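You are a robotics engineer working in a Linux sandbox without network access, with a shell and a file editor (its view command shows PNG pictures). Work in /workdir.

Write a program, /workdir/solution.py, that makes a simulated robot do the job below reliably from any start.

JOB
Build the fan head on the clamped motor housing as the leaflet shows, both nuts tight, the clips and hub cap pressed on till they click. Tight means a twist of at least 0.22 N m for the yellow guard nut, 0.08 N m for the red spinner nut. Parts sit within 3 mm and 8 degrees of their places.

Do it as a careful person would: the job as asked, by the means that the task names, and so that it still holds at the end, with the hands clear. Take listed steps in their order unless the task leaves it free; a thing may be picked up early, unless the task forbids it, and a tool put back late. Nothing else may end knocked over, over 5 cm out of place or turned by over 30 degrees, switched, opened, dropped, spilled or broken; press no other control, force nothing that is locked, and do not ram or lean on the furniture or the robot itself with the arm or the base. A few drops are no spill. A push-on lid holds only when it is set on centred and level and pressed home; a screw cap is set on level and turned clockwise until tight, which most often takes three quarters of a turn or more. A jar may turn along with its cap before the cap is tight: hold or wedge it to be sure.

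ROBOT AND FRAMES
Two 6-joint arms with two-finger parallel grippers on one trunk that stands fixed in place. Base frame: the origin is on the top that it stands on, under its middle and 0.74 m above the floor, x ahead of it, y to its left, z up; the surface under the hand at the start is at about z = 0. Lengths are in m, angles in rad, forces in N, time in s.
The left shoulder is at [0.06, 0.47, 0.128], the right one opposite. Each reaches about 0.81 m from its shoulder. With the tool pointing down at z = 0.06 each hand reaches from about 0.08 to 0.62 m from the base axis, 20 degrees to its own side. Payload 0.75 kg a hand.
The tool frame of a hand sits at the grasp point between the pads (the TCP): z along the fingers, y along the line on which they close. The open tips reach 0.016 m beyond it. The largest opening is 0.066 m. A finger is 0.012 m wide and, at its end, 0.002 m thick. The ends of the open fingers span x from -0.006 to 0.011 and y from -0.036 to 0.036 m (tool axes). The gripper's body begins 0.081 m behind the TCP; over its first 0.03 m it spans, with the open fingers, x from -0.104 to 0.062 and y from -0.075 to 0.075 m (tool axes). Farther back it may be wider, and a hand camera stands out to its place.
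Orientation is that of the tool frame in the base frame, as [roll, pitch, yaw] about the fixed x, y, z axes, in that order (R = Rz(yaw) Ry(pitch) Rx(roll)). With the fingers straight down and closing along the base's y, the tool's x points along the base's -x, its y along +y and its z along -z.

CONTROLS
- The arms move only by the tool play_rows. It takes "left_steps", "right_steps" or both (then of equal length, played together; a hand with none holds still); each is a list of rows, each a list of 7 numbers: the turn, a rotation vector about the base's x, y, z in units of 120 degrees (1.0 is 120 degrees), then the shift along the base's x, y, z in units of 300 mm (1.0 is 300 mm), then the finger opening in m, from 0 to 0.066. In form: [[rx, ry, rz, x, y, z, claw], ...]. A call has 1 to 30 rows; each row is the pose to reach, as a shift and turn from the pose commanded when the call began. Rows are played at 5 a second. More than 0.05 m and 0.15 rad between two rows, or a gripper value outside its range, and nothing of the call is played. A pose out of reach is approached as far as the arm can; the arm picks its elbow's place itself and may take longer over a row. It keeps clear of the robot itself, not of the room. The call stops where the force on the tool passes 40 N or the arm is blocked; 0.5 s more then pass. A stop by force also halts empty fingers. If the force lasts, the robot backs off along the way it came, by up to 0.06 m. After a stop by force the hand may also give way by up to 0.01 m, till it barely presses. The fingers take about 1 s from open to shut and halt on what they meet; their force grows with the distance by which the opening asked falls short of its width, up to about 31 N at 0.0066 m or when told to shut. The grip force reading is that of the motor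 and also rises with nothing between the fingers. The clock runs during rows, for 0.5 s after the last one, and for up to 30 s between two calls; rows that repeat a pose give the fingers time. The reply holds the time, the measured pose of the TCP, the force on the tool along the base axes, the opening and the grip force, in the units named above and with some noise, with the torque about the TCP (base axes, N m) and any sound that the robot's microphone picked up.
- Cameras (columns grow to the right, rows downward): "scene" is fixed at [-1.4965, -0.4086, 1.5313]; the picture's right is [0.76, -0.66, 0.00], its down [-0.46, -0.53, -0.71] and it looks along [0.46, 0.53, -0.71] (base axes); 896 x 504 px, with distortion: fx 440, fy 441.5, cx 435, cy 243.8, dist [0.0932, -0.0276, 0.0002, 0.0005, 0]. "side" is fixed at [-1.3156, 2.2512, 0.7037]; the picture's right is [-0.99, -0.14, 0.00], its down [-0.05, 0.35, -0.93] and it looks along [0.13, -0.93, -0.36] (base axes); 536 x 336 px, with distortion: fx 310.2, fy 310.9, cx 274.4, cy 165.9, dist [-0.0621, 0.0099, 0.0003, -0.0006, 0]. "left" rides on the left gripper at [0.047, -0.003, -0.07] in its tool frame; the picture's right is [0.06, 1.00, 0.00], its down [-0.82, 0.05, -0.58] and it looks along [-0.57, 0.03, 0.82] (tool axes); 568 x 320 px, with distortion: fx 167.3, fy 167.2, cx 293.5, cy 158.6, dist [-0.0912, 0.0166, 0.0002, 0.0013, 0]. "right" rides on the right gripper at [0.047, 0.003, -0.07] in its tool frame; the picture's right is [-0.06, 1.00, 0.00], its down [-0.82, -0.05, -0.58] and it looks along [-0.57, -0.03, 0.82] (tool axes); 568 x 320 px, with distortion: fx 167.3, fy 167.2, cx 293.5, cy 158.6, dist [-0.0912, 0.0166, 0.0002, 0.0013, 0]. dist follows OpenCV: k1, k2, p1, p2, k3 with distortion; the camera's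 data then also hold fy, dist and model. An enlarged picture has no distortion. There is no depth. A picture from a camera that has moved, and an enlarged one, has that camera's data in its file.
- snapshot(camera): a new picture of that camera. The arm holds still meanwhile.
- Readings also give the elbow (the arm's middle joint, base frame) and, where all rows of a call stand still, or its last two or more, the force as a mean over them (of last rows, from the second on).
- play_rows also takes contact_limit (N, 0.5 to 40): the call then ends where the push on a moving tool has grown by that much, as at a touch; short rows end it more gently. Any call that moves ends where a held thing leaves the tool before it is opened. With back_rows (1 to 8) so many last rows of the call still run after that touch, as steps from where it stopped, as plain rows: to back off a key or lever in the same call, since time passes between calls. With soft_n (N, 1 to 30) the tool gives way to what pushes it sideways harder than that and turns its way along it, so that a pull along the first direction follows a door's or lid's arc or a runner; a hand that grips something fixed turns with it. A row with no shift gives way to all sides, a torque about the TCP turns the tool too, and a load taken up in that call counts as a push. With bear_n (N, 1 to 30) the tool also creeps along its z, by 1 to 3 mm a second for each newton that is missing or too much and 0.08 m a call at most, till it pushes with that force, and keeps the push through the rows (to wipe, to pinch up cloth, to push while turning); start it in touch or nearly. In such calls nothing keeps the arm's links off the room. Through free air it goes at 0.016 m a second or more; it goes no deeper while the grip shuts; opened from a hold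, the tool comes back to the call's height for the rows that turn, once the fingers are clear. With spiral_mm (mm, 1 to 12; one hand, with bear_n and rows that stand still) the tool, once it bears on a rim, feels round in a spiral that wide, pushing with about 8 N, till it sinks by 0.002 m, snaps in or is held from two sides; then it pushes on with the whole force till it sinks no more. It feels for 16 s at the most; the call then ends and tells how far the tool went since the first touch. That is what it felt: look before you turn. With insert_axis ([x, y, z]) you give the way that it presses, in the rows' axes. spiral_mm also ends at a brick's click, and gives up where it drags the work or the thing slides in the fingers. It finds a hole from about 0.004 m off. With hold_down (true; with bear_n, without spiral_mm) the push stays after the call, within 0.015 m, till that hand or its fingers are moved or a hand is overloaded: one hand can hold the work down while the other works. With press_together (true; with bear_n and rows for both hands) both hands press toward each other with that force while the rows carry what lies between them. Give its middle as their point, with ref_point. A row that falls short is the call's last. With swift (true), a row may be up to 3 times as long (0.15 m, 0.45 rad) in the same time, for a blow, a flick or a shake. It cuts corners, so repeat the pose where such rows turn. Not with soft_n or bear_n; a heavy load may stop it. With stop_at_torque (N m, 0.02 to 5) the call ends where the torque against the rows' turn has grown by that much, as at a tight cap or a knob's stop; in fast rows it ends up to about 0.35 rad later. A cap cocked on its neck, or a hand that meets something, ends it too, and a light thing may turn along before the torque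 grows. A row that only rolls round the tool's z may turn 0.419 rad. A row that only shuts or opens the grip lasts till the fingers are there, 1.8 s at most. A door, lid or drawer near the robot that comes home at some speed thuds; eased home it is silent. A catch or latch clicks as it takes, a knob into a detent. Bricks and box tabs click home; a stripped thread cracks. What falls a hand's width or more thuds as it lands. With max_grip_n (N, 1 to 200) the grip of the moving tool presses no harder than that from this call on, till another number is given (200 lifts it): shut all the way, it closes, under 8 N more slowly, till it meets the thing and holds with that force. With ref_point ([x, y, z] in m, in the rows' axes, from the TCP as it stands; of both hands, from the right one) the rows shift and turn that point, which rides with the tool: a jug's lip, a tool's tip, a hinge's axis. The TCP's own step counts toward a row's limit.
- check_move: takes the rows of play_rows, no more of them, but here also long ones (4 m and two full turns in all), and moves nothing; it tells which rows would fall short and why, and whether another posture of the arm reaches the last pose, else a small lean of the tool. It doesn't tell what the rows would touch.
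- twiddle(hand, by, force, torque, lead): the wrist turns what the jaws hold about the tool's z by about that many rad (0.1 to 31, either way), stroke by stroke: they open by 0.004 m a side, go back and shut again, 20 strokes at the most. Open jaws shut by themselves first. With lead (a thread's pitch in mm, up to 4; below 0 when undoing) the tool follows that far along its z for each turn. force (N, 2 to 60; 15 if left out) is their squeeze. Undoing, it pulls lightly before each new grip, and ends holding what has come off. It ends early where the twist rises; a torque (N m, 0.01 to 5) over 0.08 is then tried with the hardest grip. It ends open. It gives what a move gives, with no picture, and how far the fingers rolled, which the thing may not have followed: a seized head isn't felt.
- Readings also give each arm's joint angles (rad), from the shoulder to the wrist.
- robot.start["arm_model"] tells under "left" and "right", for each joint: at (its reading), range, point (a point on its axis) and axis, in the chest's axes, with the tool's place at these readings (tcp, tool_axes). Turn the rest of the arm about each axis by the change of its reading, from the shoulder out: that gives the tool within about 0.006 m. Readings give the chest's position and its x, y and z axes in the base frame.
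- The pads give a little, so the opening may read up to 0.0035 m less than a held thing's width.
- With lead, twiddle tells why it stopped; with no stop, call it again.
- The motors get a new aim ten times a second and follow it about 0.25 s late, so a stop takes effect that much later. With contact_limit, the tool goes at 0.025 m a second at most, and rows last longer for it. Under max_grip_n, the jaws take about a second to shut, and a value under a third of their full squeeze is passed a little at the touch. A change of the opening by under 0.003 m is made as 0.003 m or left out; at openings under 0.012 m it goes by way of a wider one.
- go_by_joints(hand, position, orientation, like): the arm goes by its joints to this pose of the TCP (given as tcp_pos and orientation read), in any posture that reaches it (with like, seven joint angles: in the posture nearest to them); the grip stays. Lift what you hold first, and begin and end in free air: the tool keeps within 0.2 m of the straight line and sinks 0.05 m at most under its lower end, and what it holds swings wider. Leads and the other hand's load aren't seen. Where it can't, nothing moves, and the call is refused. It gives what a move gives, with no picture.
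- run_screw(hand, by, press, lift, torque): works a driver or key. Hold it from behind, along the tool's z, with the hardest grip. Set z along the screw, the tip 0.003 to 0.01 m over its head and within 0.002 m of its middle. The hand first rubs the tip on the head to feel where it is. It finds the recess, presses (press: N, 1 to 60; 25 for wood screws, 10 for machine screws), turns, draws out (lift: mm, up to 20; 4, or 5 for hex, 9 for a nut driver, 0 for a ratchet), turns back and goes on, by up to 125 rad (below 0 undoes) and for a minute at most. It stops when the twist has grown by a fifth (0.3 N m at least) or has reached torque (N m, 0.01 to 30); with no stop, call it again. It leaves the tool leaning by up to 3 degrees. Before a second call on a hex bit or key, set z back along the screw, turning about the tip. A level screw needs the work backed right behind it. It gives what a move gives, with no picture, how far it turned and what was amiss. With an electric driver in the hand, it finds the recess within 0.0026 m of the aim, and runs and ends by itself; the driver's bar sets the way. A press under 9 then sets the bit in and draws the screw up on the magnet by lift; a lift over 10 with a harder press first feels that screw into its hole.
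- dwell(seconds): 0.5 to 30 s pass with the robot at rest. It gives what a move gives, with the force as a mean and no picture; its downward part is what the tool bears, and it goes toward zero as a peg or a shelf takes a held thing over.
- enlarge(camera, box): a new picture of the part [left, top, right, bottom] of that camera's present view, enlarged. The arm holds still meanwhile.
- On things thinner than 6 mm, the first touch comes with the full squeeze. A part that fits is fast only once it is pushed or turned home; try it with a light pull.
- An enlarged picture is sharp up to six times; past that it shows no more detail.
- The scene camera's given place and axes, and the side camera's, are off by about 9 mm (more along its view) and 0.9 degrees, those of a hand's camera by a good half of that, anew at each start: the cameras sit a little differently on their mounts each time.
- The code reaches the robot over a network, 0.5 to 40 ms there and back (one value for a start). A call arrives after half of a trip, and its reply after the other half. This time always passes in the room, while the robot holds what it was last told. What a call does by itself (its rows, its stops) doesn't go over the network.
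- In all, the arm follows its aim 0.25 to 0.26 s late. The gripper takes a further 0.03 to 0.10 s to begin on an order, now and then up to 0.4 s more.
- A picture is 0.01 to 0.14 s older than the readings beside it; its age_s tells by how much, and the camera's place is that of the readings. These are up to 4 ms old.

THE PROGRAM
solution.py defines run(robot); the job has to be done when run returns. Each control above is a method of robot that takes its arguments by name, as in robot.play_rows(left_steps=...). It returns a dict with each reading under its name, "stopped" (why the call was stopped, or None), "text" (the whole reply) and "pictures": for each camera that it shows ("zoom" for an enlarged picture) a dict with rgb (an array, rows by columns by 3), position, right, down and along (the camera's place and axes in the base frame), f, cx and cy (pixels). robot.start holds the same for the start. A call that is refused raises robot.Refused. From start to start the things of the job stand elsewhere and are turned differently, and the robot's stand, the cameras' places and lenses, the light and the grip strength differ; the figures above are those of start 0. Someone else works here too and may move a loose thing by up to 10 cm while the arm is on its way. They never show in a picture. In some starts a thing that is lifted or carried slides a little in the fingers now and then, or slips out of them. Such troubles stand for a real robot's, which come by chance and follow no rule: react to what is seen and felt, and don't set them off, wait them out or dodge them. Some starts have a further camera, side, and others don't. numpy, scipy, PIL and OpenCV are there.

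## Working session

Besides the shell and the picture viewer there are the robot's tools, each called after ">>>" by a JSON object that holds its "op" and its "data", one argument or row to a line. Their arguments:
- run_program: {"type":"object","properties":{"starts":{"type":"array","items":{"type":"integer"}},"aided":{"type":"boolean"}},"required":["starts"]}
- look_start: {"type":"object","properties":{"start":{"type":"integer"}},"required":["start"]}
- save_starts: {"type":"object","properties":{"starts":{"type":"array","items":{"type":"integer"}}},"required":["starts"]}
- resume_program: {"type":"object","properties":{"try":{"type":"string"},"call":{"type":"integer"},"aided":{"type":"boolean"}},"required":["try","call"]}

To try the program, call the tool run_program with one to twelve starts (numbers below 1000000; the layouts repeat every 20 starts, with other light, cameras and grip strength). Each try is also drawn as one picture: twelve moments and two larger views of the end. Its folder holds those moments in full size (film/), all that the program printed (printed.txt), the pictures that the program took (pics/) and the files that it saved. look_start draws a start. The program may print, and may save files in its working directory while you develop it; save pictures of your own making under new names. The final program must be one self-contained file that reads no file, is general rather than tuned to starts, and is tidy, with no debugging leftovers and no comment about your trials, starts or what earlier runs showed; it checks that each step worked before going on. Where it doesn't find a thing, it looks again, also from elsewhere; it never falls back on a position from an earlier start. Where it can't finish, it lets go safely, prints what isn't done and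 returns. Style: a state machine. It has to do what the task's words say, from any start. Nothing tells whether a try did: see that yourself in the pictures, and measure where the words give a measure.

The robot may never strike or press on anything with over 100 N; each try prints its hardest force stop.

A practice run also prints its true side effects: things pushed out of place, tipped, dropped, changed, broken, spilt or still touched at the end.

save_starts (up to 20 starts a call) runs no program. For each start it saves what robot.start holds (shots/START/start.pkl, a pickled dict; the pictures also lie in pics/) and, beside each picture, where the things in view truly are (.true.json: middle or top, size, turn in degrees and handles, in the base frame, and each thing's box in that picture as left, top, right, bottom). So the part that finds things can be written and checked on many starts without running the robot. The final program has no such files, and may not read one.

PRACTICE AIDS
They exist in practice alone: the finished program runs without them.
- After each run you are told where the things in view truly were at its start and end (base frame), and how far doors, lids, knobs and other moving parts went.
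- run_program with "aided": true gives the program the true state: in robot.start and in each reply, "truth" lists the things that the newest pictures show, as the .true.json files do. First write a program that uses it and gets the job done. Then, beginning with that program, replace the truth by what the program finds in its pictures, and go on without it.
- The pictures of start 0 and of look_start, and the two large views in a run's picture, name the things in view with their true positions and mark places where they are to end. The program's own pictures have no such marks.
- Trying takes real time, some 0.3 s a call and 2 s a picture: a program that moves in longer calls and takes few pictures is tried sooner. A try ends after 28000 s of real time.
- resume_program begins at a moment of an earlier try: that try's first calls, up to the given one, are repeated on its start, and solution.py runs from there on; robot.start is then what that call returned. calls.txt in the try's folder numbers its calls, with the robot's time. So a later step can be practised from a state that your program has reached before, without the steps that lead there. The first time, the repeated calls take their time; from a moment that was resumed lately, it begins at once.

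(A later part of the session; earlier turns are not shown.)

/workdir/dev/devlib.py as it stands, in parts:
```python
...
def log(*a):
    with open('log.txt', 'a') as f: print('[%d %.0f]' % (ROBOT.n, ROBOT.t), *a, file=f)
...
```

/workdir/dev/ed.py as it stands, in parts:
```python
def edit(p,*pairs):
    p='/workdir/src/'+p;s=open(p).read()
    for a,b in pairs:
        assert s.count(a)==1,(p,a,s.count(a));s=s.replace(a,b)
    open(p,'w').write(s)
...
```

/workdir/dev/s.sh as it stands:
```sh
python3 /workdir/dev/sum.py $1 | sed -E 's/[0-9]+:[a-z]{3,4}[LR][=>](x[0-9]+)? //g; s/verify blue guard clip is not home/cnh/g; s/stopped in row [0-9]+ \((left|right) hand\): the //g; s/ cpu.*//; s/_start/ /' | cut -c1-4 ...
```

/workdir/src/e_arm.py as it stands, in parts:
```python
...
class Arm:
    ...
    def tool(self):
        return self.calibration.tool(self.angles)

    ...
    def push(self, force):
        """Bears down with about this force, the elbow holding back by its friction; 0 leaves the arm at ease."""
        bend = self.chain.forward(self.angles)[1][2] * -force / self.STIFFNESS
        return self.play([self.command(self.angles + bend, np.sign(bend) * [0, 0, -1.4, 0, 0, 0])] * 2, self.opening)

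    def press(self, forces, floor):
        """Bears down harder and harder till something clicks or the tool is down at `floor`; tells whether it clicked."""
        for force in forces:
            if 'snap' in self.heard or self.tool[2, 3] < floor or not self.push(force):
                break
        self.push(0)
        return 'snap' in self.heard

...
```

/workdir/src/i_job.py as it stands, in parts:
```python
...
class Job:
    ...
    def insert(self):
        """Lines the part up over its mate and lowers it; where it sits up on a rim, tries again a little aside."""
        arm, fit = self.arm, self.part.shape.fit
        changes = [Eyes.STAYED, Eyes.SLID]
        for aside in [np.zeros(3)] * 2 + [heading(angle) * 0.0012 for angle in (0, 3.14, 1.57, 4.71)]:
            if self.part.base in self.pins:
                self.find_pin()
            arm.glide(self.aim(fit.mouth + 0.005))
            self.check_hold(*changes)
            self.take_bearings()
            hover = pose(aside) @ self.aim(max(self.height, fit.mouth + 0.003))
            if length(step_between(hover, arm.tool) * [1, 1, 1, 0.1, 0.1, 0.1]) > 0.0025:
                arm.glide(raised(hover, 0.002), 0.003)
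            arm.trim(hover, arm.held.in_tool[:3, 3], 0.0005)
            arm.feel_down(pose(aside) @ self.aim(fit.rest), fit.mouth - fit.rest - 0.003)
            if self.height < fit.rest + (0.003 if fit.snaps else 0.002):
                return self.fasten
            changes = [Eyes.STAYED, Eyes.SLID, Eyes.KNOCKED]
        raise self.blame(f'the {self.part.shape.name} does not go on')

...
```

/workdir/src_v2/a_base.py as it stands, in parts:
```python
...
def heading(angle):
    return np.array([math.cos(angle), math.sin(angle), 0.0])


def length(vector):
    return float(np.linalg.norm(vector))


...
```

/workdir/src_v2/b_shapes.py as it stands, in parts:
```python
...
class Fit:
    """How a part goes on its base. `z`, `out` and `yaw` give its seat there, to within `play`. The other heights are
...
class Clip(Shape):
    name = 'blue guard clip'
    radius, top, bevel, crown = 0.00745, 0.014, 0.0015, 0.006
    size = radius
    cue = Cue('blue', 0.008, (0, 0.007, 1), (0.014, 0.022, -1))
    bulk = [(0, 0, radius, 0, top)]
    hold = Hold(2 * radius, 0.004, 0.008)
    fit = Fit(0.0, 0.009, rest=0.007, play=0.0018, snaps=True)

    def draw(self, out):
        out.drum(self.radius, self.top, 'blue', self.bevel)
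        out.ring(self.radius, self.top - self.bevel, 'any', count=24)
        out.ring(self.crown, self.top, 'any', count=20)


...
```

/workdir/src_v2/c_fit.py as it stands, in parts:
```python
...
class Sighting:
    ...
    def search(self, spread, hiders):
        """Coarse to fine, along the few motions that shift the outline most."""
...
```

```bash
cd /workdir && python3 - <<'E'
import sys
sys.path.insert(0,'/workdir/dev')
from ed import *
edit('src/b_shapes.py',("fit = Fit(0.0, 0.009, rest=0.007, play=0.0018, snaps=True)","fit = Fit(0.0, 0.009, rest=0.002, play=0.0018, snaps=True)"))
edit('src/i_job.py',
("        for aside in [np.zeros(3)] * 2 + [heading(angle) * 0.0012 for angle in (0, 3.14, 1.57, 4.71)]:",
 "        for tries, aside in enumerate([np.zeros(3)] * 2 + [heading(angle) * 0.0012 for angle in (0, 3.14, 1.57, 4.71)]):"),
("            if self.height < fit.rest + (0.003 if fit.snaps else 0.002):",
 "            if self.height < fit.rest + (0.003 + 0.0005 * tries if fit.snaps else 0.002):"))
edit('src/e_arm.py',
('''        """Bears down harder and harder till something clicks or the tool is down at `floor`; tells whether it clicked."""
        for force in forces:
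            if 'snap' in self.heard or self.tool[2, 3] < floor or not self.push(force):
                break
''','''        """Bears down harder and harder till something clicks, or the tool skids or is down at `floor`; tells whether it clicked."""
        start = self.tool
        for force in forces:
            skids = length((self.tool - start)[:2, 3]) > 0.004
            if 'snap' in self.heard or skids or self.tool[2, 3] < floor or not self.push(force):
                break
'''))
E
cat dev/ed.py; sh dev/mk.sh
```

```text
def edit(p,*pairs):
    p='/workdir/src/'+p;s=open(p).read()
    for a,b in pairs:
        assert s.count(a)==1,(p,a,s.count(a));s=s.replace(a,b)
    open(p,'w').write(s)
def between(p,a,b):
    s=open('/workdir/src/'+p).read();i=s.index(a);return s[i:s.index(b,i)]Traceback (most recent call last):
  File "<stdin>", line 4, in <module>
  File "/workdir/dev/ed.py", line 2, in edit
    p='/workdir/src/'+p;s=open(p).read()
                          ~~~~^^^
FileNotFoundError: [Errno 2] No such file or directory: '/workdir/src/src/b_shapes.py'
```

```bash
cd /workdir && python3 - <<'E'
import sys
sys.path.insert(0,'/workdir/dev')
from ed import *
edit('b_shapes.py',("fit = Fit(0.0, 0.009, rest=0.007, play=0.0018, snaps=True)","fit = Fit(0.0, 0.009, rest=0.002, play=0.0018, snaps=True)"))
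edit('i_job.py',
("        for aside in [np.zeros(3)] * 2 + [heading(angle) * 0.0012 for angle in (0, 3.14, 1.57, 4.71)]:",
 "        for tries, aside in enumerate([np.zeros(3)] * 2 + [heading(angle) * 0.0012 for angle in (0, 3.14, 1.57, 4.71)]):"),
("            if self.height < fit.rest + (0.003 if fit.snaps else 0.002):",
 "            if self.height < fit.rest + (0.003 + 0.0005 * tries if fit.snaps else 0.002):"))
edit('e_arm.py',
('''        """Bears down harder and harder till something clicks or the tool is down at `floor`; tells whether it clicked."""
        for force in forces:
            if 'snap' in self.heard or self.tool[2, 3] < floor or not self.push(force):
                break
''','''        """Bears down harder and harder till something clicks, or the tool skids or is down at `floor`; tells whether it clicked."""
        start = self.tool
        for force in forces:
            skids = length((self.tool - start)[:2, 3]) > 0.004
            if 'snap' in self.heard or skids or self.tool[2, 3] < floor or not self.push(force):
                break
'''))
E
sh dev/mk.sh; cat dev/s.sh dev/sum.py
```

```text
python3 /workdir/dev/sum.py $1 | sed -E 's/[0-9]+:[a-z]{3,4}[LR][=>](x[0-9]+)? //g; s/verify blue guard clip is not home/cnh/g; s/stopped in row [0-9]+ \((left|right) hand\): the //g; s/ cpu.*//; s/_start/ /' | cut -c1-420
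import sys,glob,re
runs=sorted(glob.glob('/workdir/runs/*'));n=sys.argv[1] if len(sys.argv)>1 else runs[-1][14:17]
for d in runs:
    if d[14:17]!=n: continue
    L=open(d+'/log.txt').read().splitlines();out=[]
    short=lambda s:(lambda w:w[-1][:3]+(w[0][0] if w[-1] in('nut','guard') else ''))(s.split())
    tries=0
    for l in L:
        m=re.match(r'\[(\d+) (\d+)\] (\w+) (.*)',l)
        if ' trim ' in l: tries+=1
        if not m: continue
        c,_,k,r=m.groups()
        if k=='MOVE': a=re.match(r'(.*) (left|right) ',r);out.append('%s:%s%s%s'%(c,short(a[1]),a[2][0].upper(),'' if 'seat' in r else '>'));tries=0
        if k=='HOME': out[-1]+='='+('x%d'%tries if tries>1 else '')
        if k=='TROUBLE': out.append('[%s %s]'%(c,r.replace('the ','')))
        if k=='REPLY' and 'snap' not in r and 'torque' not in r and 'twist' not in r: out.append('{%s %s}'%(c,r[10:60]))
        if k=='Traceback': out.append('CRASH')
    print(d[14:],' '.join(out),L[-1][:22])
```

>>> {"op": "run_program", "data": {
  "starts": [100,101,102,103,104,105,106,107,108,109,110,111]
}}

```text
start 100: the program ran to its end; ended at 966 s after 549 calls; force stops 0; side effects: none; picture: runs/044_start100/film.png
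truly, at the start (base frame, m): fan motor middle [0.172, 0.04, 0.039], turned -120.0 degrees; grey rear guard middle [0.197, 0.201, 0.022], turned -83.0 degrees; teal rotor middle [0.411, 0.19, 0.01], turned -17.0 degrees; white front guard middle [0.16, -0.195, 0.026], turned -71.0 degrees; yellow guard nut middle [0.415, 0.37, 0.007], turned -16.0 degrees; red spinner nut middle [0.337, -0.046, 0.008], turned 29.0 degrees; teal hub cap middle [0.432, -0.279, 0.007], turned 96.0 degrees; blue guard clip middle [0.391, -0.005, 0.007], turned -27.0 degrees; blue guard clip middle [0.453, -0.337, 0.007], turned -107.0 degrees; blue guard clip middle [0.349, -0.168, 0.007], turned -59.0 degrees; blue guard clip middle [0.432, -0.156, 0.007], turned -179.0 degrees; leaflet middle [0.584, -0.14, 0.133], turned -90.0 degrees
truly, at the end (base frame, m): fan motor middle [0.26, -0.021, 0.087], turned -94.0 degrees; grey rear guard middle [0.259, -0.021, 0.092], turned 0.0 degrees; teal rotor middle [0.257, -0.027, 0.106], turned -78.0 degrees; white front guard middle [0.26, -0.021, 0.127], turned -90.0 degrees; yellow guard nut middle [0.26, -0.02, 0.081], turned -86.0 degrees; teal hub cap middle [0.26, -0.021, 0.148], turned 68.0 degrees; blue guard clip middle [0.184, -0.097, 0.112], turned -80.0 degrees; blue guard clip middle [0.335, -0.096, 0.112], turned -22.0 degrees; leaflet middle [0.584, -0.14, 0.133], turned -90.0 degrees
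lift: the teal rotor is not in the fingers
The fan head is built.

start 101: the program ran to its end; ended at 1005 s after 560 calls; force stops 0; side effects: none; picture: runs/044_start101/film.png
truly, at the start (base frame, m): fan motor middle [0.221, -0.032, 0.039], turned 127.0 degrees; grey rear guard middle [0.24, 0.143, 0.022], turned -76.0 degrees; teal rotor middle [0.569, 0.231, 0.01], turned -126.0 degrees; white front guard middle [0.359, -0.245, 0.026], turned -91.0 degrees; yellow guard nut middle [0.181, 0.32, 0.007], turned -59.0 degrees; red spinner nut middle [0.401, -0.033, 0.008], turned -134.0 degrees; teal hub cap middle [0.205, -0.397, 0.007], turned -150.0 degrees; blue guard clip middle [0.216, -0.16, 0.007], turned 131.0 degrees; blue guard clip middle [0.453, -0.113, 0.007], turned 19.0 degrees; blue guard clip middle [0.495, -0.226, 0.007], turned -46.0 degrees; blue guard clip middle [0.336, -0.436, 0.007], turned -74.0 degrees; leaflet middle [0.634, -0.14, 0.133], turned -90.0 degrees
truly, at the end (base frame, m): fan motor middle [0.31, -0.019, 0.087], turned 86.0 degrees; grey rear guard middle [0.311, -0.021, 0.092], turned -90.0 degrees; teal rotor middle [0.304, -0.016, 0.106], turned -172.0 degrees; white front guard middle [0.311, -0.021, 0.127], turned -90.0 degrees; red spinner nut middle [0.31, -0.019, 0.124], turned -148.0 degrees; teal hub cap middle [0.311, -0.021, 0.148], turned 166.0 degrees; blue guard clip middle [0.386, 0.055, 0.112], turned 151.0 degrees; blue guard clip middle [0.235, 0.055, 0.112], turned 23.0 degrees; blue guard clip middle [0.386, -0.096, 0.112], turned -2.0 degrees; leaflet middle [0.634, -0.14, 0.133], turned -90.0 degrees
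carry: the right arm was stopped on its way
The fan head is built.

start 102: the program ran to its end; ended at 1070 s after 602 calls; force stops 1, the hardest at 40 N; side effects: none; picture: runs/044_start102/film.png
truly, at the start (base frame, m): fan motor middle [0.288, 0.03, 0.039], turned -92.0 degrees; grey rear guard middle [0.325, 0.212, 0.022], turned -80.0 degrees; teal rotor middle [0.568, 0.205, 0.01], turned -68.0 degrees; white front guard middle [0.24, -0.183, 0.026], turned -105.0 degrees; yellow guard nut middle [0.383, 0.406, 0.007], turned 177.0 degrees; red spinner nut middle [0.475, 0.024, 0.008], turned 63.0 degrees; teal hub cap middle [0.249, -0.384, 0.007], turned 146.0 degrees; blue guard clip middle [0.27, 0.071, 0.007], turned 153.0 degrees; blue guard clip middle [0.375, -0.337, 0.007], turned -163.0 degrees; blue guard clip middle [0.441, -0.107, 0.007], turned 149.0 degrees; blue guard clip middle [0.37, -0.442, 0.007], turned 129.0 degrees; leaflet middle [0.631, -0.196, 0.133], turned -88.0 degrees
truly, at the end (base frame, m): fan motor middle [0.36, -0.021, 0.087], turned -94.0 degrees; grey rear guard middle [0.361, -0.021, 0.092], turned -90.0 degrees; teal rotor middle [0.353, -0.025, 0.106], turned -113.0 degrees; white front guard middle [0.361, -0.022, 0.127], turned -90.0 degrees; yellow guard nut middle [0.36, -0.02, 0.081], turned 98.0 degrees; red spinner nut middle [0.36, -0.021, 0.124], turned 11.0 degrees; teal hub cap middle [0.361, -0.022, 0.148], turned 41.0 degrees; blue guard clip middle [0.285, 0.055, 0.112], turned -126.0 degrees; blue guard clip middle [0.436, -0.096, 0.112], turned 135.0 degrees; blue guard clip middle [0.436, 0.055, 0.112], turned -157.0 degrees; blue guard clip middle [0.285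, -0.097, 0.112], turned 172.0 degrees; leaflet middle [0.631, -0.196, 0.133], turned -88.0 degrees
verify: the blue guard clip is not home
The fan head is built.

start 103: the program ran to its end; ended at 679 s after 383 calls; force stops 0; side effects: none; picture: runs/044_start103/film.png
truly, at the start (base frame, m): fan motor middle [0.353, 0.388, 0.039], turned 150.0 degrees; grey rear guard middle [0.198, 0.183, 0.022], turned -85.0 degrees; teal rotor middle [0.416, 0.208, 0.01], turned -64.0 degrees; white front guard middle [0.213, -0.157, 0.026], turned 158.0 degrees; yellow guard nut middle [0.507, 0.358, 0.007], turned 177.0 degrees; red spinner nut middle [0.489, 0.03, 0.008], turned -97.0 degrees; teal hub cap middle [0.424, -0.381, 0.007], turned 108.0 degrees; blue guard clip middle [0.41, -0.084, 0.007], turned 87.0 degrees; blue guard clip middle [0.392, -0.161, 0.007], turned 151.0 degrees; blue guard clip middle [0.218, 0.048, 0.007], turned -102.0 degrees; blue guard clip middle [0.456, -0.129, 0.007], turned -9.0 degrees; leaflet middle [0.634, -0.09, 0.133], turned -90.0 degrees
truly, at the end (base frame, m): fan motor middle [0.31, 0.03, 0.087], turned 91.0 degrees; grey rear guard middle [0.31, 0.03, 0.092], turned -90.0 degrees; teal rotor middle [0.305, 0.025, 0.106], turned -92.0 degrees; white front guard middle [0.133, -0.11, 0.026], turned 156.0 degrees; yellow guard nut middle [0.31, 0.03, 0.081], turned 112.0 degrees; red spinner nut middle [0.32, -0.007, 0.113], turned 176.0 degrees; teal hub cap middle [0.424, -0.381, 0.007], turned 108.0 degrees; blue guard clip middle [0.41, -0.084, 0.007], turned 87.0 degrees; blue guard clip middle [0.392, -0.161, 0.007], turned 151.0 degrees; blue guard clip middle [0.385,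 -0.281, 0.007], turned 107.0 degrees; blue guard clip middle [0.456, -0.129, 0.007], turned -9.0 degrees
screw: the red spinner nut is not in the fingers
choose: not found: red spinner nut
choose: not found: red spinner nut
Not mounted: red spinner nut, white front guard, blue guard clip, blue guard clip, blue guard clip, blue guard clip, teal hub cap

start 104: the program ran to its end; ended at 1056 s after 570 calls; force stops 0; side effects: none; picture: runs/044_start104/film.png
truly, at the start (base frame, m): fan motor middle [0.462, -0.025, 0.039], turned 42.0 degrees; grey rear guard middle [0.214, 0.227, 0.022], turned -33.0 degrees; teal rotor middle [0.541, 0.232, 0.01], turned 170.0 degrees; white front guard middle [0.218, -0.223, 0.026], turned -162.0 degrees; yellow guard nut middle [0.436, 0.392, 0.007], turned -71.0 degrees; red spinner nut middle [0.448, -0.292, 0.008], turned 6.0 degrees; teal hub cap middle [0.489, -0.399, 0.007], turned 29.0 degrees; blue guard clip middle [0.298, -0.054, 0.007], turned 24.0 degrees; blue guard clip middle [0.416, 0.08, 0.007], turned -32.0 degrees; blue guard clip middle [0.36, -0.385, 0.007], turned -150.0 degrees; leaflet middle [0.634, -0.09, 0.133], turned -90.0 degrees
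truly, at the end (base frame, m): fan motor middle [0.31, 0.031, 0.087], turned 86.0 degrees; grey rear guard middle [0.31, 0.029, 0.092], turned -89.0 degrees; teal rotor middle [0.31, 0.038, 0.106], turned 132.0 degrees; white front guard middle [0.309, 0.029, 0.127], turned 91.0 degrees; yellow guard nut middle [0.31, 0.03, 0.081], turned -118.0 degrees; teal hub cap middle [0.309, 0.029, 0.148], turned 74.0 degrees; blue guard clip middle [0.386, -0.045, 0.112], turned 64.0 degrees; blue guard clip middle [0.384, 0.106, 0.112], turned 158.0 degrees; blue guard clip middle [0.233, 0.104, 0.112], turned -18.0 degrees; blue guard clip middle [0.235, -0.047, 0.112], turned -111.0 degrees
The fan head is built.

start 105: the program ran to its end; ended at 973 s after 556 calls; force stops 0; side effects: none; picture: runs/044_start105/film.png
truly, at the start (base frame, m): fan motor middle [0.38, 0.286, 0.039], turned -108.0 degrees; grey rear guard middle [0.206, 0.245, 0.022], turned -71.0 degrees; teal rotor middle [0.536, 0.348, 0.01], turned -6.0 degrees; white front guard middle [0.329, -0.136, 0.026], turned -79.0 degrees; yellow guard nut middle [0.401, 0.183, 0.007], turned -46.0 degrees; red spinner nut middle [0.381, 0.023, 0.008], turned -96.0 degrees; teal hub cap middle [0.419, -0.382, 0.007], turned 97.0 degrees; blue guard clip middle [0.341, 0.041, 0.007], turned 23.0 degrees; blue guard clip middle [0.403, -0.322, 0.007], turned -4.0 degrees; leaflet middle [0.58, -0.06, 0.133], turned -89.0 degrees
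truly, at the end (base frame, m): fan motor middle [0.26, 0.029, 0.087], turned -94.0 degrees; grey rear guard middle [0.259, 0.03, 0.092], turned 0.0 degrees; teal rotor middle [0.261, 0.021, 0.106], turned -46.0 degrees; white front guard middle [0.259, 0.029, 0.127], turned -90.0 degrees; yellow guard nut middle [0.26, 0.03, 0.081], turned -81.0 degrees; red spinner nut middle [0.26, 0.029, 0.124], turned -41.0 degrees; teal hub cap middle [0.259, 0.029, 0.148], turned 156.0 degrees; blue guard clip middle [0.335, 0.105, 0.112], turned 159.0 degrees; blue guard clip middle [0.184, 0.105, 0.112], turned -26.0 degrees
approach: the blue guard clip is not where it was
verify: the blue guard clip is not home
The fan head is built.

start 106: the program ran to its end; ended at 1003 s after 557 calls; force stops 0; side effects: none; picture: runs/044_start106/film.png
truly, at the start (base frame, m): fan motor middle [0.388, 0.262, 0.039], turned 109.0 degrees; grey rear guard middle [0.178, 0.159, 0.022], turned 0.0 degrees; teal rotor middle [0.522, 0.259, 0.01], turned -150.0 degrees; white front guard middle [0.253, -0.174, 0.026], turned 68.0 degrees; yellow guard nut middle [0.49, 0.404, 0.007], turned -171.0 degrees; red spinner nut middle [0.458, -0.158, 0.008], turned -112.0 degrees; teal hub cap middle [0.248, -0.396, 0.007], turned -152.0 degrees; blue guard clip middle [0.435, -0.005, 0.007], turned 117.0 degrees; blue guard clip middle [0.474, 0.064, 0.007], turned -28.0 degrees; blue guard clip middle [0.389, 0.012, 0.007], turned -105.0 degrees; blue guard clip middle [0.542, -0.334, 0.007], turned 69.0 degrees; leaflet middle [0.636, -0.089, 0.133], turned -90.0 degrees
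truly, at the end (base frame, m): fan motor middle [0.31, 0.03, 0.087], turned 86.0 degrees; grey rear guard middle [0.31, 0.029, 0.092], turned 0.0 degrees; teal rotor middle [0.312, 0.037, 0.106], turned 114.0 degrees; white front guard middle [0.31, 0.029, 0.127], turned 90.0 degrees; yellow guard nut middle [0.31, 0.03, 0.081], turned 141.0 degrees; red spinner nut middle [0.31, 0.03, 0.124], turned -110.0 degrees; teal hub cap middle [0.31, 0.029, 0.148], turned 41.0 degrees; blue guard clip middle [0.235, 0.105, 0.112], turned 115.0 degrees; blue guard clip middle [0.386, 0.105, 0.112], turned -89.0 degrees; blue guard clip middle [0.235, -0.046, 0.112], turned -66.0 degrees; blue guard clip middle [0.386, -0.047, 0.112], turned 160.0 degrees
approach: the teal rotor is not where it was
The fan head is built.

start 107: the program ran to its end; ended at 949 s after 522 calls; force stops 1, the hardest at 40 N; side effects: none; picture: runs/044_start107/film.png
truly, at the start (base frame, m): fan motor middle [0.29, 0.359, 0.039], turned -180.0 degrees; grey rear guard middle [0.209, 0.167, 0.022], turned -54.0 degrees; teal rotor middle [0.457, 0.248, 0.01], turned -96.0 degrees; white front guard middle [0.132, -0.203, 0.026], turned 4.0 degrees; yellow guard nut middle [0.445, 0.392, 0.007], turned -98.0 degrees; red spinner nut middle [0.493, -0.095, 0.008], turned 39.0 degrees; teal hub cap middle [0.296, -0.428, 0.007], turned -153.0 degrees; blue guard clip middle [0.487, -0.275, 0.007], turned -97.0 degrees; blue guard clip middle [0.418, -0.332, 0.007], turned 162.0 degrees; blue guard clip middle [0.479, 0.014, 0.007], turned 24.0 degrees; blue guard clip middle [0.372, -0.184, 0.007], turned -31.0 degrees; leaflet middle [0.634, -0.14, 0.133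], turned -90.0 degrees
truly, at the end (base frame, m): fan motor middle [0.31, -0.021, 0.087], turned -94.0 degrees; grey rear guard middle [0.31, -0.02, 0.092], turned -90.0 degrees; teal rotor middle [0.303, -0.02, 0.106], turned -146.0 degrees; white front guard middle [0.309, -0.02, 0.127], turned 90.0 degrees; yellow guard nut middle [0.31, -0.02, 0.081], turned 177.0 degrees; teal hub cap middle [0.309, -0.02, 0.148], turned 29.0 degrees; blue guard clip middle [0.385, -0.096, 0.112], turned -52.0 degrees; blue guard clip middle [0.234, 0.056, 0.112], turned 114.0 degrees; blue guard clip middle [0.386, 0.055, 0.112], turned -84.0 degrees; leaflet middle [0.634, -0.14, 0.133], turned -90.0 degrees
verify: the blue guard clip is not home
approach: the teal hub cap is not where it was
The fan head is built.

start 108: the program ran to its end; ended at 1046 s after 586 calls; force stops 1, the hardest at 40 N; side effects: none; picture: runs/044_start108/film.png
truly, at the start (base frame, m): fan motor middle [0.481, 0.32, 0.039], turned 31.0 degrees; grey rear guard middle [0.191, 0.078, 0.022], turned 159.0 degrees; teal rotor middle [0.554, 0.216, 0.01], turned 92.0 degrees; white front guard middle [0.282, -0.198, 0.026], turned -120.0 degrees; yellow guard nut middle [0.318, 0.33, 0.007], turned -160.0 degrees; red spinner nut middle [0.442, -0.374, 0.008], turned 125.0 degrees; teal hub cap middle [0.302, -0.368, 0.007], turned 86.0 degrees; blue guard clip middle [0.479, -0.415, 0.007], turned 85.0 degrees; blue guard clip middle [0.488, 0.016, 0.007], turned -146.0 degrees; blue guard clip middle [0.511, -0.263, 0.007], turned 44.0 degrees; blue guard clip middle [0.531, -0.446, 0.007], turned -147.0 degrees
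truly, at the end (base frame, m): fan motor middle [0.36, -0.021, 0.087], turned -94.0 degrees; grey rear guard middle [0.36, -0.02, 0.092], turned 180.0 degrees; teal rotor middle [0.367, -0.022, 0.106], turned 34.0 degrees; white front guard middle [0.36, -0.021, 0.127], turned -90.0 degrees; yellow guard nut middle [0.36, -0.02, 0.081], turned 148.0 degrees; red spinner nut middle [0.36, -0.021, 0.124], turned 166.0 degrees; teal hub cap middle [0.36, -0.021, 0.148], turned 41.0 degrees; blue guard clip middle [0.285, 0.056, 0.112], turned -130.0 degrees; blue guard clip middle [0.436, 0.056, 0.112], turned 68.0 degrees; blue guard clip middle [0.436, -0.096, 0.112], turned -162.0 degrees; leaflet middle [0.679, -0.174, 0.133], turned -92.0 degrees
verify: the blue guard clip is not home
The fan head is built.

start 109: the program ran to its end; ended at 1009 s after 563 calls; force stops 0; side effects: none; picture: runs/044_start109/film.png
truly, at the start (base frame, m): fan motor middle [0.344, 0.05, 0.039], turned 173.0 degrees; grey rear guard middle [0.048, 0.168, 0.022], turned -179.0 degrees; teal rotor middle [0.473, 0.181, 0.01], turned -10.0 degrees; white front guard middle [0.159, -0.273, 0.026], turned -86.0 degrees; yellow guard nut middle [0.369, 0.422, 0.007], turned 76.0 degrees; red spinner nut middle [0.385, -0.054, 0.008], turned -4.0 degrees; teal hub cap middle [0.379, -0.373, 0.007], turned 162.0 degrees; blue guard clip middle [0.347, -0.1, 0.007], turned 98.0 degrees; blue guard clip middle [0.323, -0.136, 0.007], turned -11.0 degrees; blue guard clip middle [0.287, -0.137, 0.007], turned -120.0 degrees; blue guard clip middle [0.44, -0.272, 0.007], turned 82.0 degrees; leaflet middle [0.584, -0.14, 0.133], turned -90.0 degrees
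truly, at the end (base frame, m): fan motor middle [0.26, -0.02, 0.087], turned 86.0 degrees; grey rear guard middle [0.261, -0.021, 0.092], turned -180.0 degrees; teal rotor middle [0.265, -0.015, 0.106], turned 83.0 degrees; white front guard middle [0.261, -0.021, 0.127], turned 0.0 degrees; yellow guard nut middle [0.26, -0.02, 0.081], turned 20.0 degrees; red spinner nut middle [0.26, -0.02, 0.124], turned 172.0 degrees; teal hub cap middle [0.261, -0.021, 0.148], turned -153.0 degrees; blue guard clip middle [0.184, 0.054, 0.112], turned -111.0 degrees; blue guard clip middle [0.185, -0.097, 0.112], turned 7.0 degrees; blue guard clip middle [0.336, 0.055, 0.112], turned 67.0 degrees; blue guard clip middle [0.337, -0.096, 0.112], turned -68.0 degrees; leaflet middle [0.584, -0.14, 0.133], turned -90.0 degrees
The fan head is built.

start 110: the program ran to its end; ended at 915 s after 507 calls; force stops 0; side effects: none; picture: runs/044_start110/film.png
truly, at the start (base frame, m): fan motor middle [0.49, -0.003, 0.039], turned 136.0 degrees; grey rear guard middle [0.244, 0.22, 0.022], turned -79.0 degrees; teal rotor middle [0.561, 0.224, 0.01], turned -83.0 degrees; white front guard middle [0.325, -0.198, 0.026], turned -79.0 degrees; yellow guard nut middle [0.516, 0.405, 0.007], turned 178.0 degrees; red spinner nut middle [0.438, 0.169, 0.008], turned 23.0 degrees; teal hub cap middle [0.483, -0.331, 0.007], turned 8.0 degrees; blue guard clip middle [0.44, -0.422, 0.007], turned -66.0 degrees; blue guard clip middle [0.474, -0.182, 0.007], turned -64.0 degrees; blue guard clip middle [0.414, 0.083, 0.007], turned -3.0 degrees; leaflet middle [0.634, -0.09, 0.133], turned -90.0 degrees
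truly, at the end (base frame, m): fan motor middle [0.31, 0.03, 0.087], turned 86.0 degrees; grey rear guard middle [0.31, 0.029, 0.092], turned -90.0 degrees; teal rotor middle [0.303, 0.029, 0.106], turned -132.0 degrees; white front guard middle [0.309, 0.029, 0.127], turned -90.0 degrees; yellow guard nut middle [0.31, 0.03, 0.081], turned 130.0 degrees; red spinner nut middle [0.31, 0.03, 0.124], turned -83.0 degrees; teal hub cap middle [0.309, 0.029, 0.148], turned 51.0 degrees; blue guard clip middle [0.234, -0.047, 0.112], turned -23.0 degrees; blue guard clip middle [0.385, -0.046, 0.112], turned 66.0 degrees
lift: the teal rotor is not in the fingers
The fan head is built.

start 111: the program ran to its end; ended at 1063 s after 603 calls; force stops 2, the hardest at 40 N; side effects: none; picture: runs/044_start111/film.png
truly, at the start (base frame, m): fan motor middle [0.53, -0.084, 0.039], turned 143.0 degrees; grey rear guard middle [0.279, 0.212, 0.022], turned -10.0 degrees; teal rotor middle [0.584, 0.239, 0.01], turned 63.0 degrees; white front guard middle [0.365, -0.201, 0.026], turned 3.0 degrees; yellow guard nut middle [0.541, 0.427, 0.007], turned 150.0 degrees; red spinner nut middle [0.547, -0.003, 0.008], turned 67.0 degrees; teal hub cap middle [0.53, -0.405, 0.007], turned -147.0 degrees; blue guard clip middle [0.515, 0.089, 0.007], turned -123.0 degrees; blue guard clip middle [0.459, -0.33, 0.007], turned 117.0 degrees; blue guard clip middle [0.464, 0.031, 0.007], turned -170.0 degrees; blue guard clip middle [0.283, -0.333, 0.007], turned 106.0 degrees; leaflet middle [0.685, -0.085, 0.133], turned -90.0 degrees
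truly, at the end (base frame, m): fan motor middle [0.36, -0.019, 0.087], turned 86.0 degrees; grey rear guard middle [0.359, -0.02, 0.092], turned 0.0 degrees; teal rotor middle [0.367, -0.017, 0.106], turned 59.0 degrees; white front guard middle [0.359, -0.02, 0.127], turned 0.0 degrees; yellow guard nut middle [0.36, -0.02, 0.081], turned 24.0 degrees; red spinner nut middle [0.36, -0.019, 0.124], turned 34.0 degrees; teal hub cap middle [0.359, -0.02, 0.148], turned -102.0 degrees; blue guard clip middle [0.435, 0.056, 0.112], turned -160.0 degrees; blue guard clip middle [0.435, -0.096, 0.112], turned 66.0 degrees; blue guard clip middle [0.284, 0.056, 0.112], turned -157.0 degrees
verify: the blue guard clip is not home
verify: the blue guard clip is not home
verify: the blue guard clip is not home
The fan head is built.
```

```bash
cd /workdir; sh dev/s.sh 044; awk '/MOVE red/{p=1} p' runs/044_start103/log.txt | cut -c1-150 | head -70
```

```text
044 100 230:rotL {238 held thing left } [238 lift teal rotor is not in fingers] [549 966]
044 101 347:guawR {363 held thing left} [363 carry right arm was stopped on its way] [560 1005]
044 102 510:cliR {544 force on the to} [548 cnh] [602 1070]
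044 103 243:nutrL [279 screw red spinner nut is not in fingers] [334 choose not found: red spinner nut] [382 choose not found: red spinner nut] [383 679]
044 104 [570 1056]
044 105 374:cliL [378 approach blue guard clip is not where it was] 475:cliR [506 cnh] [556 973]
044 106 229:rotL [234 approach teal rotor is not where it was] [557 1003]
044 107 432:cliR {456 force on the to} [460 cnh] 485:capR [489 approach teal hub cap is not where it was] [522 950]
044 108 469:cliR {531 force on the to} [535 cnh] [586 1046]
044 109 [563 1009]
044 110 186:rotL {194 held thing left } [194 lift teal rotor is not in fingers] [507 915]
044 111 368:cliR [405 cnh] 408:cliR {425 force on the to} [429 cnh] 482:cliL [516 cnh] [603 1063]
[224 382] MOVE red spinner nut left effort 7.6 from [483.4  31.1   0. ] to [380. 280.] lean -0.30 
[224 382] STATE approach red spinner nut
[226 387] look red spinner nut 0.98 n 48/49 moved [ 1.   0.  -0.3  0.2  0.4  0.1]
[227 389]   glide  miss [-0.3 -0.4 -0. ] [1.3 1.5 0.8] F [ 3.5 -2.5 -0.1] w 35.8
[228 389] look red spinner nut 0.98 n 49/50 moved [ 0.8  0.2 -0.4  0.2  0.5  0.2]
[228 389] STATE grasp red spinner nut
[229 392]   glide  miss [ 0.2  1.4 -1.1] [ 2.9  7.1 -1.5] F [-9.3  7.9 -2.3] w 35.8
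[230 393]   trim  miss [-0.9  0.8 -3.7] [ 4.9  1.  -6.7] F [ 14.8 -13.3   1.7]
[231 395]   glide  miss [ 2.3 -1.5  6.9] [-6.4 -5.4  3.6] F [-7.9  7.4 -1.1] w 35.8
[232 397]   glide  miss [-0.   0.3 -1.8] [ 1.3  0.1 -1.8] F [ 4.7 -3.9  0.1] w 35.8
[232 397]   trim  miss [-0.   0.3 -1.8] [ 1.3  0.1 -1.8] F [ 4.7 -3.9  0.1]
[233 398]   fingers 23.8
[234 398] regard red spinner nut 1.00 1.00 n 40/50 moved [-0.5  0.5  0.2 38.6  0.3  7.8]
[234 398]   held [ 5.8  0.1 19.5] [-295.9   -4.5 -955.2]
[234 398] STATE lift red spinner nut
[235 400]   glide  miss [-0.3  0.5 -2.3] [2.9 2.8 2.5] F [-7.8  8.2 -3.8] w 23.8
[236 400] regard red spinner nut 1.00 1.00 n 40/50 moved [-0.   0.  -0.   0.1 -0.   0. ]
[236 400]   held [ 5.8  0.1 19.5] [-296.    -4.6 -955.2]
[236 400] STATE carry red spinner nut
[238 405] regard red spinner nut 0.92 0.95 n 36/50 moved [-0.  -0.  -0.1 -4.6 -0.4  0.4]
[238 405]   held [ 5.8  0.1 19.5] [-296.    -4.5 -955.2]
[238 405] STATE set_down red spinner nut
[239 408]   glide h 5.3 miss [-1.2  1.   0.3] [ 0.8  2.3 -4.4] F [-5.5  2.9 -2.2] w 23.8
[240 410]   glide h -0.3 miss [-0.3  0.5 -0.1] [0.3 0.4 1.8] F [-3.3  2.4  1. ] w 23.8
[240 410] STATE release red spinner nut
[241 411]   fingers 31.9
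[242 413]   glide  miss [ 1.5 -0.2 -1.2] [-2.9  0.4  1.3] F [ 3.3  0.2 -2.5] w 31.9
[242 413] STATE verify red spinner nut
[243 413] look red spinner nut 1.00 n 49/49 moved [-0.1  0.3  0.1 -0.   0.2  0.3]
[243 413] STATE choose 
[243 413] MOVE red spinner nut left effort 1.4 from [379.6 280.5   0.1] to seat lean 0.00 
[243 413] STATE approach red spinner nut
[245 416] look red spinner nut 1.00 n 48/48 moved [-0.  -0.1  0.1 -0.1  0.2 -0.1]
[246 418]   glide  miss [ 0.3 -0.5  0.7] [-0.6 -1.4  1.7] F [-3.9  3.8 -2.6] w 35.8
[247 418] look red spinner nut 1.00 n 49/49 moved [-0.1 -0.2  0.1 -0.   0.2 -0.1]
[247 418] STATE grasp red spinner nut
[248 421]   glide  miss [-0.5  0.5  0.5] [-1.8  0.6 -1.7] F [-3.5  2.  -1.4] w 35.8
[248 421]   trim  miss [-0.5  0.5  0.5] [-1.8  0.6 -1.7] F [-3.5  2.  -1.4]
[249 422]   fingers 23.8
[250 422] regard red spinner nut 1.00 1.00 n 39/49 moved [ 0.4 -0.6  0.  40.8  0.3 35.3]
[250 422]   held [-0.2  0.  20.3] [   -5.4     1.2 -1000. ]
[250 422] STATE lift red spinner nut
[251 424]   glide  miss [ 1.3 -1.  -0.8] [-3.1 -2.6  0.5] F [ 4.3 -2.8 -1.3] w 23.8
[252 424] regard red spinner nut 1.00 1.00 n 40/50 moved [-0.1  0.  -0.2  3.8  0.2 -5. ]
[252 424]   held [-0.1 -0.  20.4] [   -5.6     1.2 -1000. ]
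[252 424] STATE carry red spinner nut
[254 429] regard red spinner nut 1.00 0.97 n 38/50 moved [ 0.   0.1 -0.1  0.3  0.1  0. ]
[254 429]   held [-0.   0.  20.4] [   -5.9     1.3 -1000. ]
[254 429] STATE insert red spinner nut
[255 431]   glide h 14.5 miss [0.6 0.3 0. ] [-1.1  1.   0.4] F [-0.6  1.  -0.9] w 23.8
[256 431] regard red spinner nut 0.97 0.95 n 37/50 moved [-0.   0.  -0.  -0.  -0.1 -0. ]
[257 431] look teal rotor 0.88 n 66/132 moved [-0.3  0.4 -0.1  2.7  0.1  0.7]
[260 436]   trim h 15.0 miss [0.4 0.  0.4] [2.9 0.6 1.8] F [-1.4  3.3 -1.7]
[261 438]   glide h 7.9 miss [ 0.7  1.  -1.5] [-1.1  1.9  0.9] F [-3.4  5.5 -4.4] w 23.8
[261 438] STATE screw red spinner nut
[262 443]   roll True h 8.2 q -2.59 T 0.05 F [-5.1  9.5 -1.7] w 23.8
[263 444]   push 0 h 9.8 F [-6.  10.6 -4.7] at [305.1  29.7 146.8]  w 23.8
[264 445]   fingers 35.8
[267 457]   glide h 5.3 miss [-0.2  0.7 -1.2] [-1.2 -5.4 -0.1] F [-3.3  4.9 -2.6] w 35.8
[270 462]   trim h 6.9 miss [ 0.4 -0.5  0.5] [ 3.3  1.3 -0.3] F [ 0.5 -0.9  0.3]
[271 463]   fingers 24.1
[273 472]   roll True h 8.9 q -2.59 T 0.05 F [-0.2  1.   2.6] w 23.8
[274 473]   push 0 h 9.9 F [ 0.8 -2.5  0.7] at [305.6  26.5 146.9]  w 23.8
[275 474]   fingers 35.8
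[278 486]   glide h 4.5 miss [ 0.1 -0.4 -1. ] [ 1.4  1.2 -0.7] F [ 2.6 -6.7  1.5] w 35.8
[278 486]   trim h 4.5 miss [ 0.1 -0.4 -1. ] [ 1.4  1.2 -0.7] F [ 2.6 -6.7  1.5]
[279 488]   fingers 0.0
[279 488] TROUBLE screw the red spinner nut is not in the fingers
[279 488] STATE recover red spinner nut
[280 489]   push 0  F [ 4.  -7.2  1.8] at [304.6  28.5 141.3]  w 0.0
```

```bash
cd /workdir && cat > dev/screws.py <<'E'
import sys,re,glob
for d in sorted(sum([glob.glob('/workdir/runs/%s_*'%a) for a in sys.argv[2:]],[])):
    st='';seq=[];name='';last=''
    for l in open(d+'/log.txt'):
        m=re.search(r'STATE (\w+) ?(.*)',l)
        if m:
            if st=='screw' and sys.argv[1] in name: print(d[-3:].replace('t',' '),' '.join(seq[:int(12)]), 'n',sum(s[0]=='r' for s in seq))
            st=m[1];name=m[2];seq=[last] if st=='screw' else []
        m=re.search(r'glide h (\S+) miss \[([^\]]*)\]',l)
        if m and st=='insert': v=m[2].split();last='%s(%s,%s)'%(m[1],v[0],v[1])
        if st=='screw':
            m=re.search(r'roll (\w+) h (\S+)',l)
            if m: seq.append('r'+m[2]+('' if m[1]=='True' else '!'))
            m=re.search(r'push 0 h (\S+)',l)
            if m: seq.append('p'+m[1])
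E
python3 dev/screws.py red 040 042 043 044
```

```text
 70 7.7(-0.1,0.1) r8.3 p8.4 r6.0 p8.2 r4.6 p4.7 r4.6 p6.0 r3.4 p3.5 r2.8 n 9
 71 5.7(-0.3,0.2) r5.4 p5.3 r5.2 p9.1 r4.6 p4.7 r3.1 p3.8 r1.1 p1.1 r-1.2 n 8
 72 6.9(0.3,-0.3) r6.1 p8.7 r11.1 p11.8 n 2
 72 6.9(0.3,-0.3) r4.9 p4.7 r2.1 p2.1 r1.6 p1.7 r1.9 p1.9 r1.5 p1.8 r1.9 n 7
 74 6.4(-0.3,0.4) r5.5 p5.5 r2.7 p4.4 r1.8 p2.4 r0.0 p2.9 r2.5 p3.2 r0.5 n 8
 75 5.6(0.4,-1.4) r5.1 p5.5 r2.8 p3.0 r5.0 p5.1 r4.6 p4.7 r1.5 p1.9 r1.9 n 8
 76 6.9(-0.2,-0.6) r6.2 p6.0 r3.6 p3.8 r3.4 p3.4 r3.2 p3.2 r3.1 p3.2 r3.4 n 9
 78 5.7(-0.5,-1.3) r5.6 p7.0 r5.6 p6.0 r3.7 p4.3 r2.2 p2.4 r3.3 p3.3 r0.1 n 8
 79 7.9(0.6,-0.8) r6.3 p6.3 r3.0 p3.6 r2.5 p2.5 r2.2 p2.2 r2.8 p3.6 r2.6 n 9
 73 7.8(-0.1,-1.4) r7.4 p7.6 r3.6 p3.7 r5.7 p5.7 r4.6 p4.7 r-0.1 p-0.1 r2.3 n 9
 77 6.9(0.1,1.) r6.7 p6.7 r7.2 p7.2 r5.5 p5.5 r2.5 p2.5 r3.3 p3.3 r2.5 n 8
 80 7.9(-0.1,-0.6) r6.0 p6.5 r4.0 p4.3 r4.0 p4.0 r4.7 p4.9 r3.3 p3.3 r1.9 n 9
 81 7.9(0.4,0.2) r6.2 p6.1 r7.1 p7.0 r5.6 p5.5 r2.8 p2.9 r2.6 p2.6 r1.3 n 8
 82 6.2(0.3,0.5) r5.7 p5.6 r4.5 p4.5 r5.3 p5.6 r2.5 p2.3 r0.5 p4.9 r1.9 n 8
 83 6.4(0.7,-0.1) r5.7 p8.7 r6.3 p8.0 r1.8 p1.9 r4.1 p5.1 r2.1 p2.2 r2.5 n 8
 84 6.2(-0.3,0.6) r5.8 p5.8 r6.0 p5.9 r5.9 p6.4 r3.0 p3.0 r1.8 p1.7 r1.0 n 8
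 85 6.1(-0.5,-0.4) r5.7 p8.0 r5.7 p6.4 r3.8 p3.9 r3.5 p3.7 r1.9 p2.1 r1.1 n 8
 86 6.2(-0.4,0.2) r5.2 p5.4 r4.8 p5.2 r2.9 p3.6 r2.5 p2.7 r2.7 p2.9 r0.9 n 8
 87 5.6(-0.4,-0.3) r5.3 p5.4 r7.0 p6.7 r4.7 p4.8 r0.8 p0.9 r1.4 p1.5 r1.1 n 8
 88 7.4(-0.1,-0.1) r6.0 p5.9 r4.5 p4.5 r3.7 p3.8 r3.5 p3.6 r3.6 p3.8 r2.2 n 9
 89 5.8(0.3,0.) r5.6 p5.7 r6.4 p6.4 r4.1 p4.2 r3.0 p3.3 r0.9 p0.9 r0.3 n 8
 90 6.6(-0.5,-0.1) r5.6 p5.6 r5.1 p5.1 r5.5 p5.5 r4.7 p4.8 r0.4 p0.5 r1.5 n 8
 91 6.0(-0.,0.3) r5.4 p5.5 r5.4 p5.4 r4.7 p4.8 r3.9 p4.0 r0.7 p0.8 r1.2 n 8
 92 6.7(-0.3,-0.) r5.8 p5.4 r6.6 p12.2 r1.6 p1.6 r0.2 p0.3 r-1.1 p-1.0 r3.1 n 8
 93 5.5(-0.2,-0.7) r5.5 p5.6 r5.2 p5.2 r5.2 p5.3 r1.9 p2.1 r1.9 p1.9 r-0.0 n 8
 94 6.1(-0.4,0.7) r5.6 p5.6 r5.4 p5.3 r4.1 p4.0 r3.2 p2.8 r0.4 p0.6 r0.4 n 8
 95 6.1(-0.4,-0.) r5.7 p5.8 r5.1 p5.2 r5.3 p5.3 r3.6 p3.6 r3.4 p3.5 r1.4 n 8
 96 5.9(0.1,0.3) r5.5 p5.6 r4.2 p4.4 r2.2 p2.4 r2.8 p2.8 r0.9 p1.0 r0.9 n 8
 97 5.3(0.4,0.8) r4.9 p4.9 r4.2 p4.2 r3.9 p4.0 r2.2 p2.3 r0.9 p1.0 r0.4 n 8
 98 7.9(0.5,-1.) r8.5 p8.6 r4.6 p4.6 r5.8 p5.8 r3.6 p3.6 r3.8 p3.8 r0.4 n 9
 99 7.7(0.1,-0.1) r6.7 p7.2 r5.0 p5.0 r5.3 p5.2 r3.6 p3.6 r2.1 p2.3 r0.8 n 9
100 5.9(-0.1,-0.2) r5.3 p5.4 r4.5 p4.5 r4.5 p5.0 r3.8 p3.9 r2.7 p2.7 r-0.4 n 8
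101 7.0(0.3,0.2) r6.2 p5.9 r5.4 p5.4 r4.1 p4.1 r4.5 p5.4 r3.4 p3.5 r1.9 n 9
102 6.2(-0.2,-0.2) r5.5 p7.1 r4.7 p5.4 r4.7 p5.1 r3.4 p3.5 r2.2 p2.1 r-1.1 n 8
103 7.9(0.7,1.) r8.2 p9.8 r8.9 p9.9 n 2
104 7.5(-0.4,-0.1) r7.6 p7.9 r6.1 p6.2 r6.5 p6.5 r3.5 p3.5 r2.9 p2.9 r2.6 n 8
105 6.2(1.1,-0.1) r5.6 p5.7 r4.6 p5.0 r4.1 p4.4 r2.8 p2.9 r3.3 p3.4 r-0.0 n 8
106 5.8(-0.6,0.5) r4.9 p5.1 r4.7 p4.8 r3.9 p4.0 r0.9 p1.0 r0.8 p1.0 r0.7 n 8
107 6.3(0.5,0.6) r6.5 p10.3 r4.6 p5.1 r6.3 p6.3 r3.4 p3.5 r3.1 p3.1 r2.7 n 8
108 6.1(0.4,0.) r5.4 p5.4 r3.3 p5.7 r3.3 p3.6 r6.2 p6.3 r1.2 p1.3 r1.9 n 8
109 6.1(-0.1,0.6) r5.4 p5.5 r3.2 p3.3 r3.2 p3.2 r3.4 p3.2 r1.4 p1.6 r1.8 n 8
110 6.6(-0.2,-0.3) r6.2 p6.1 r5.2 p5.4 r5.7 p5.8 r3.2 p3.2 r2.9 p3.0 r0.3 n 8
111 5.3(-0.9,-0.8) r4.9 p5.0 r3.1 p3.0 r2.1 p2.0 r0.4 p3.2 r-1.1 p-1.0 r-2.6 n 8
```

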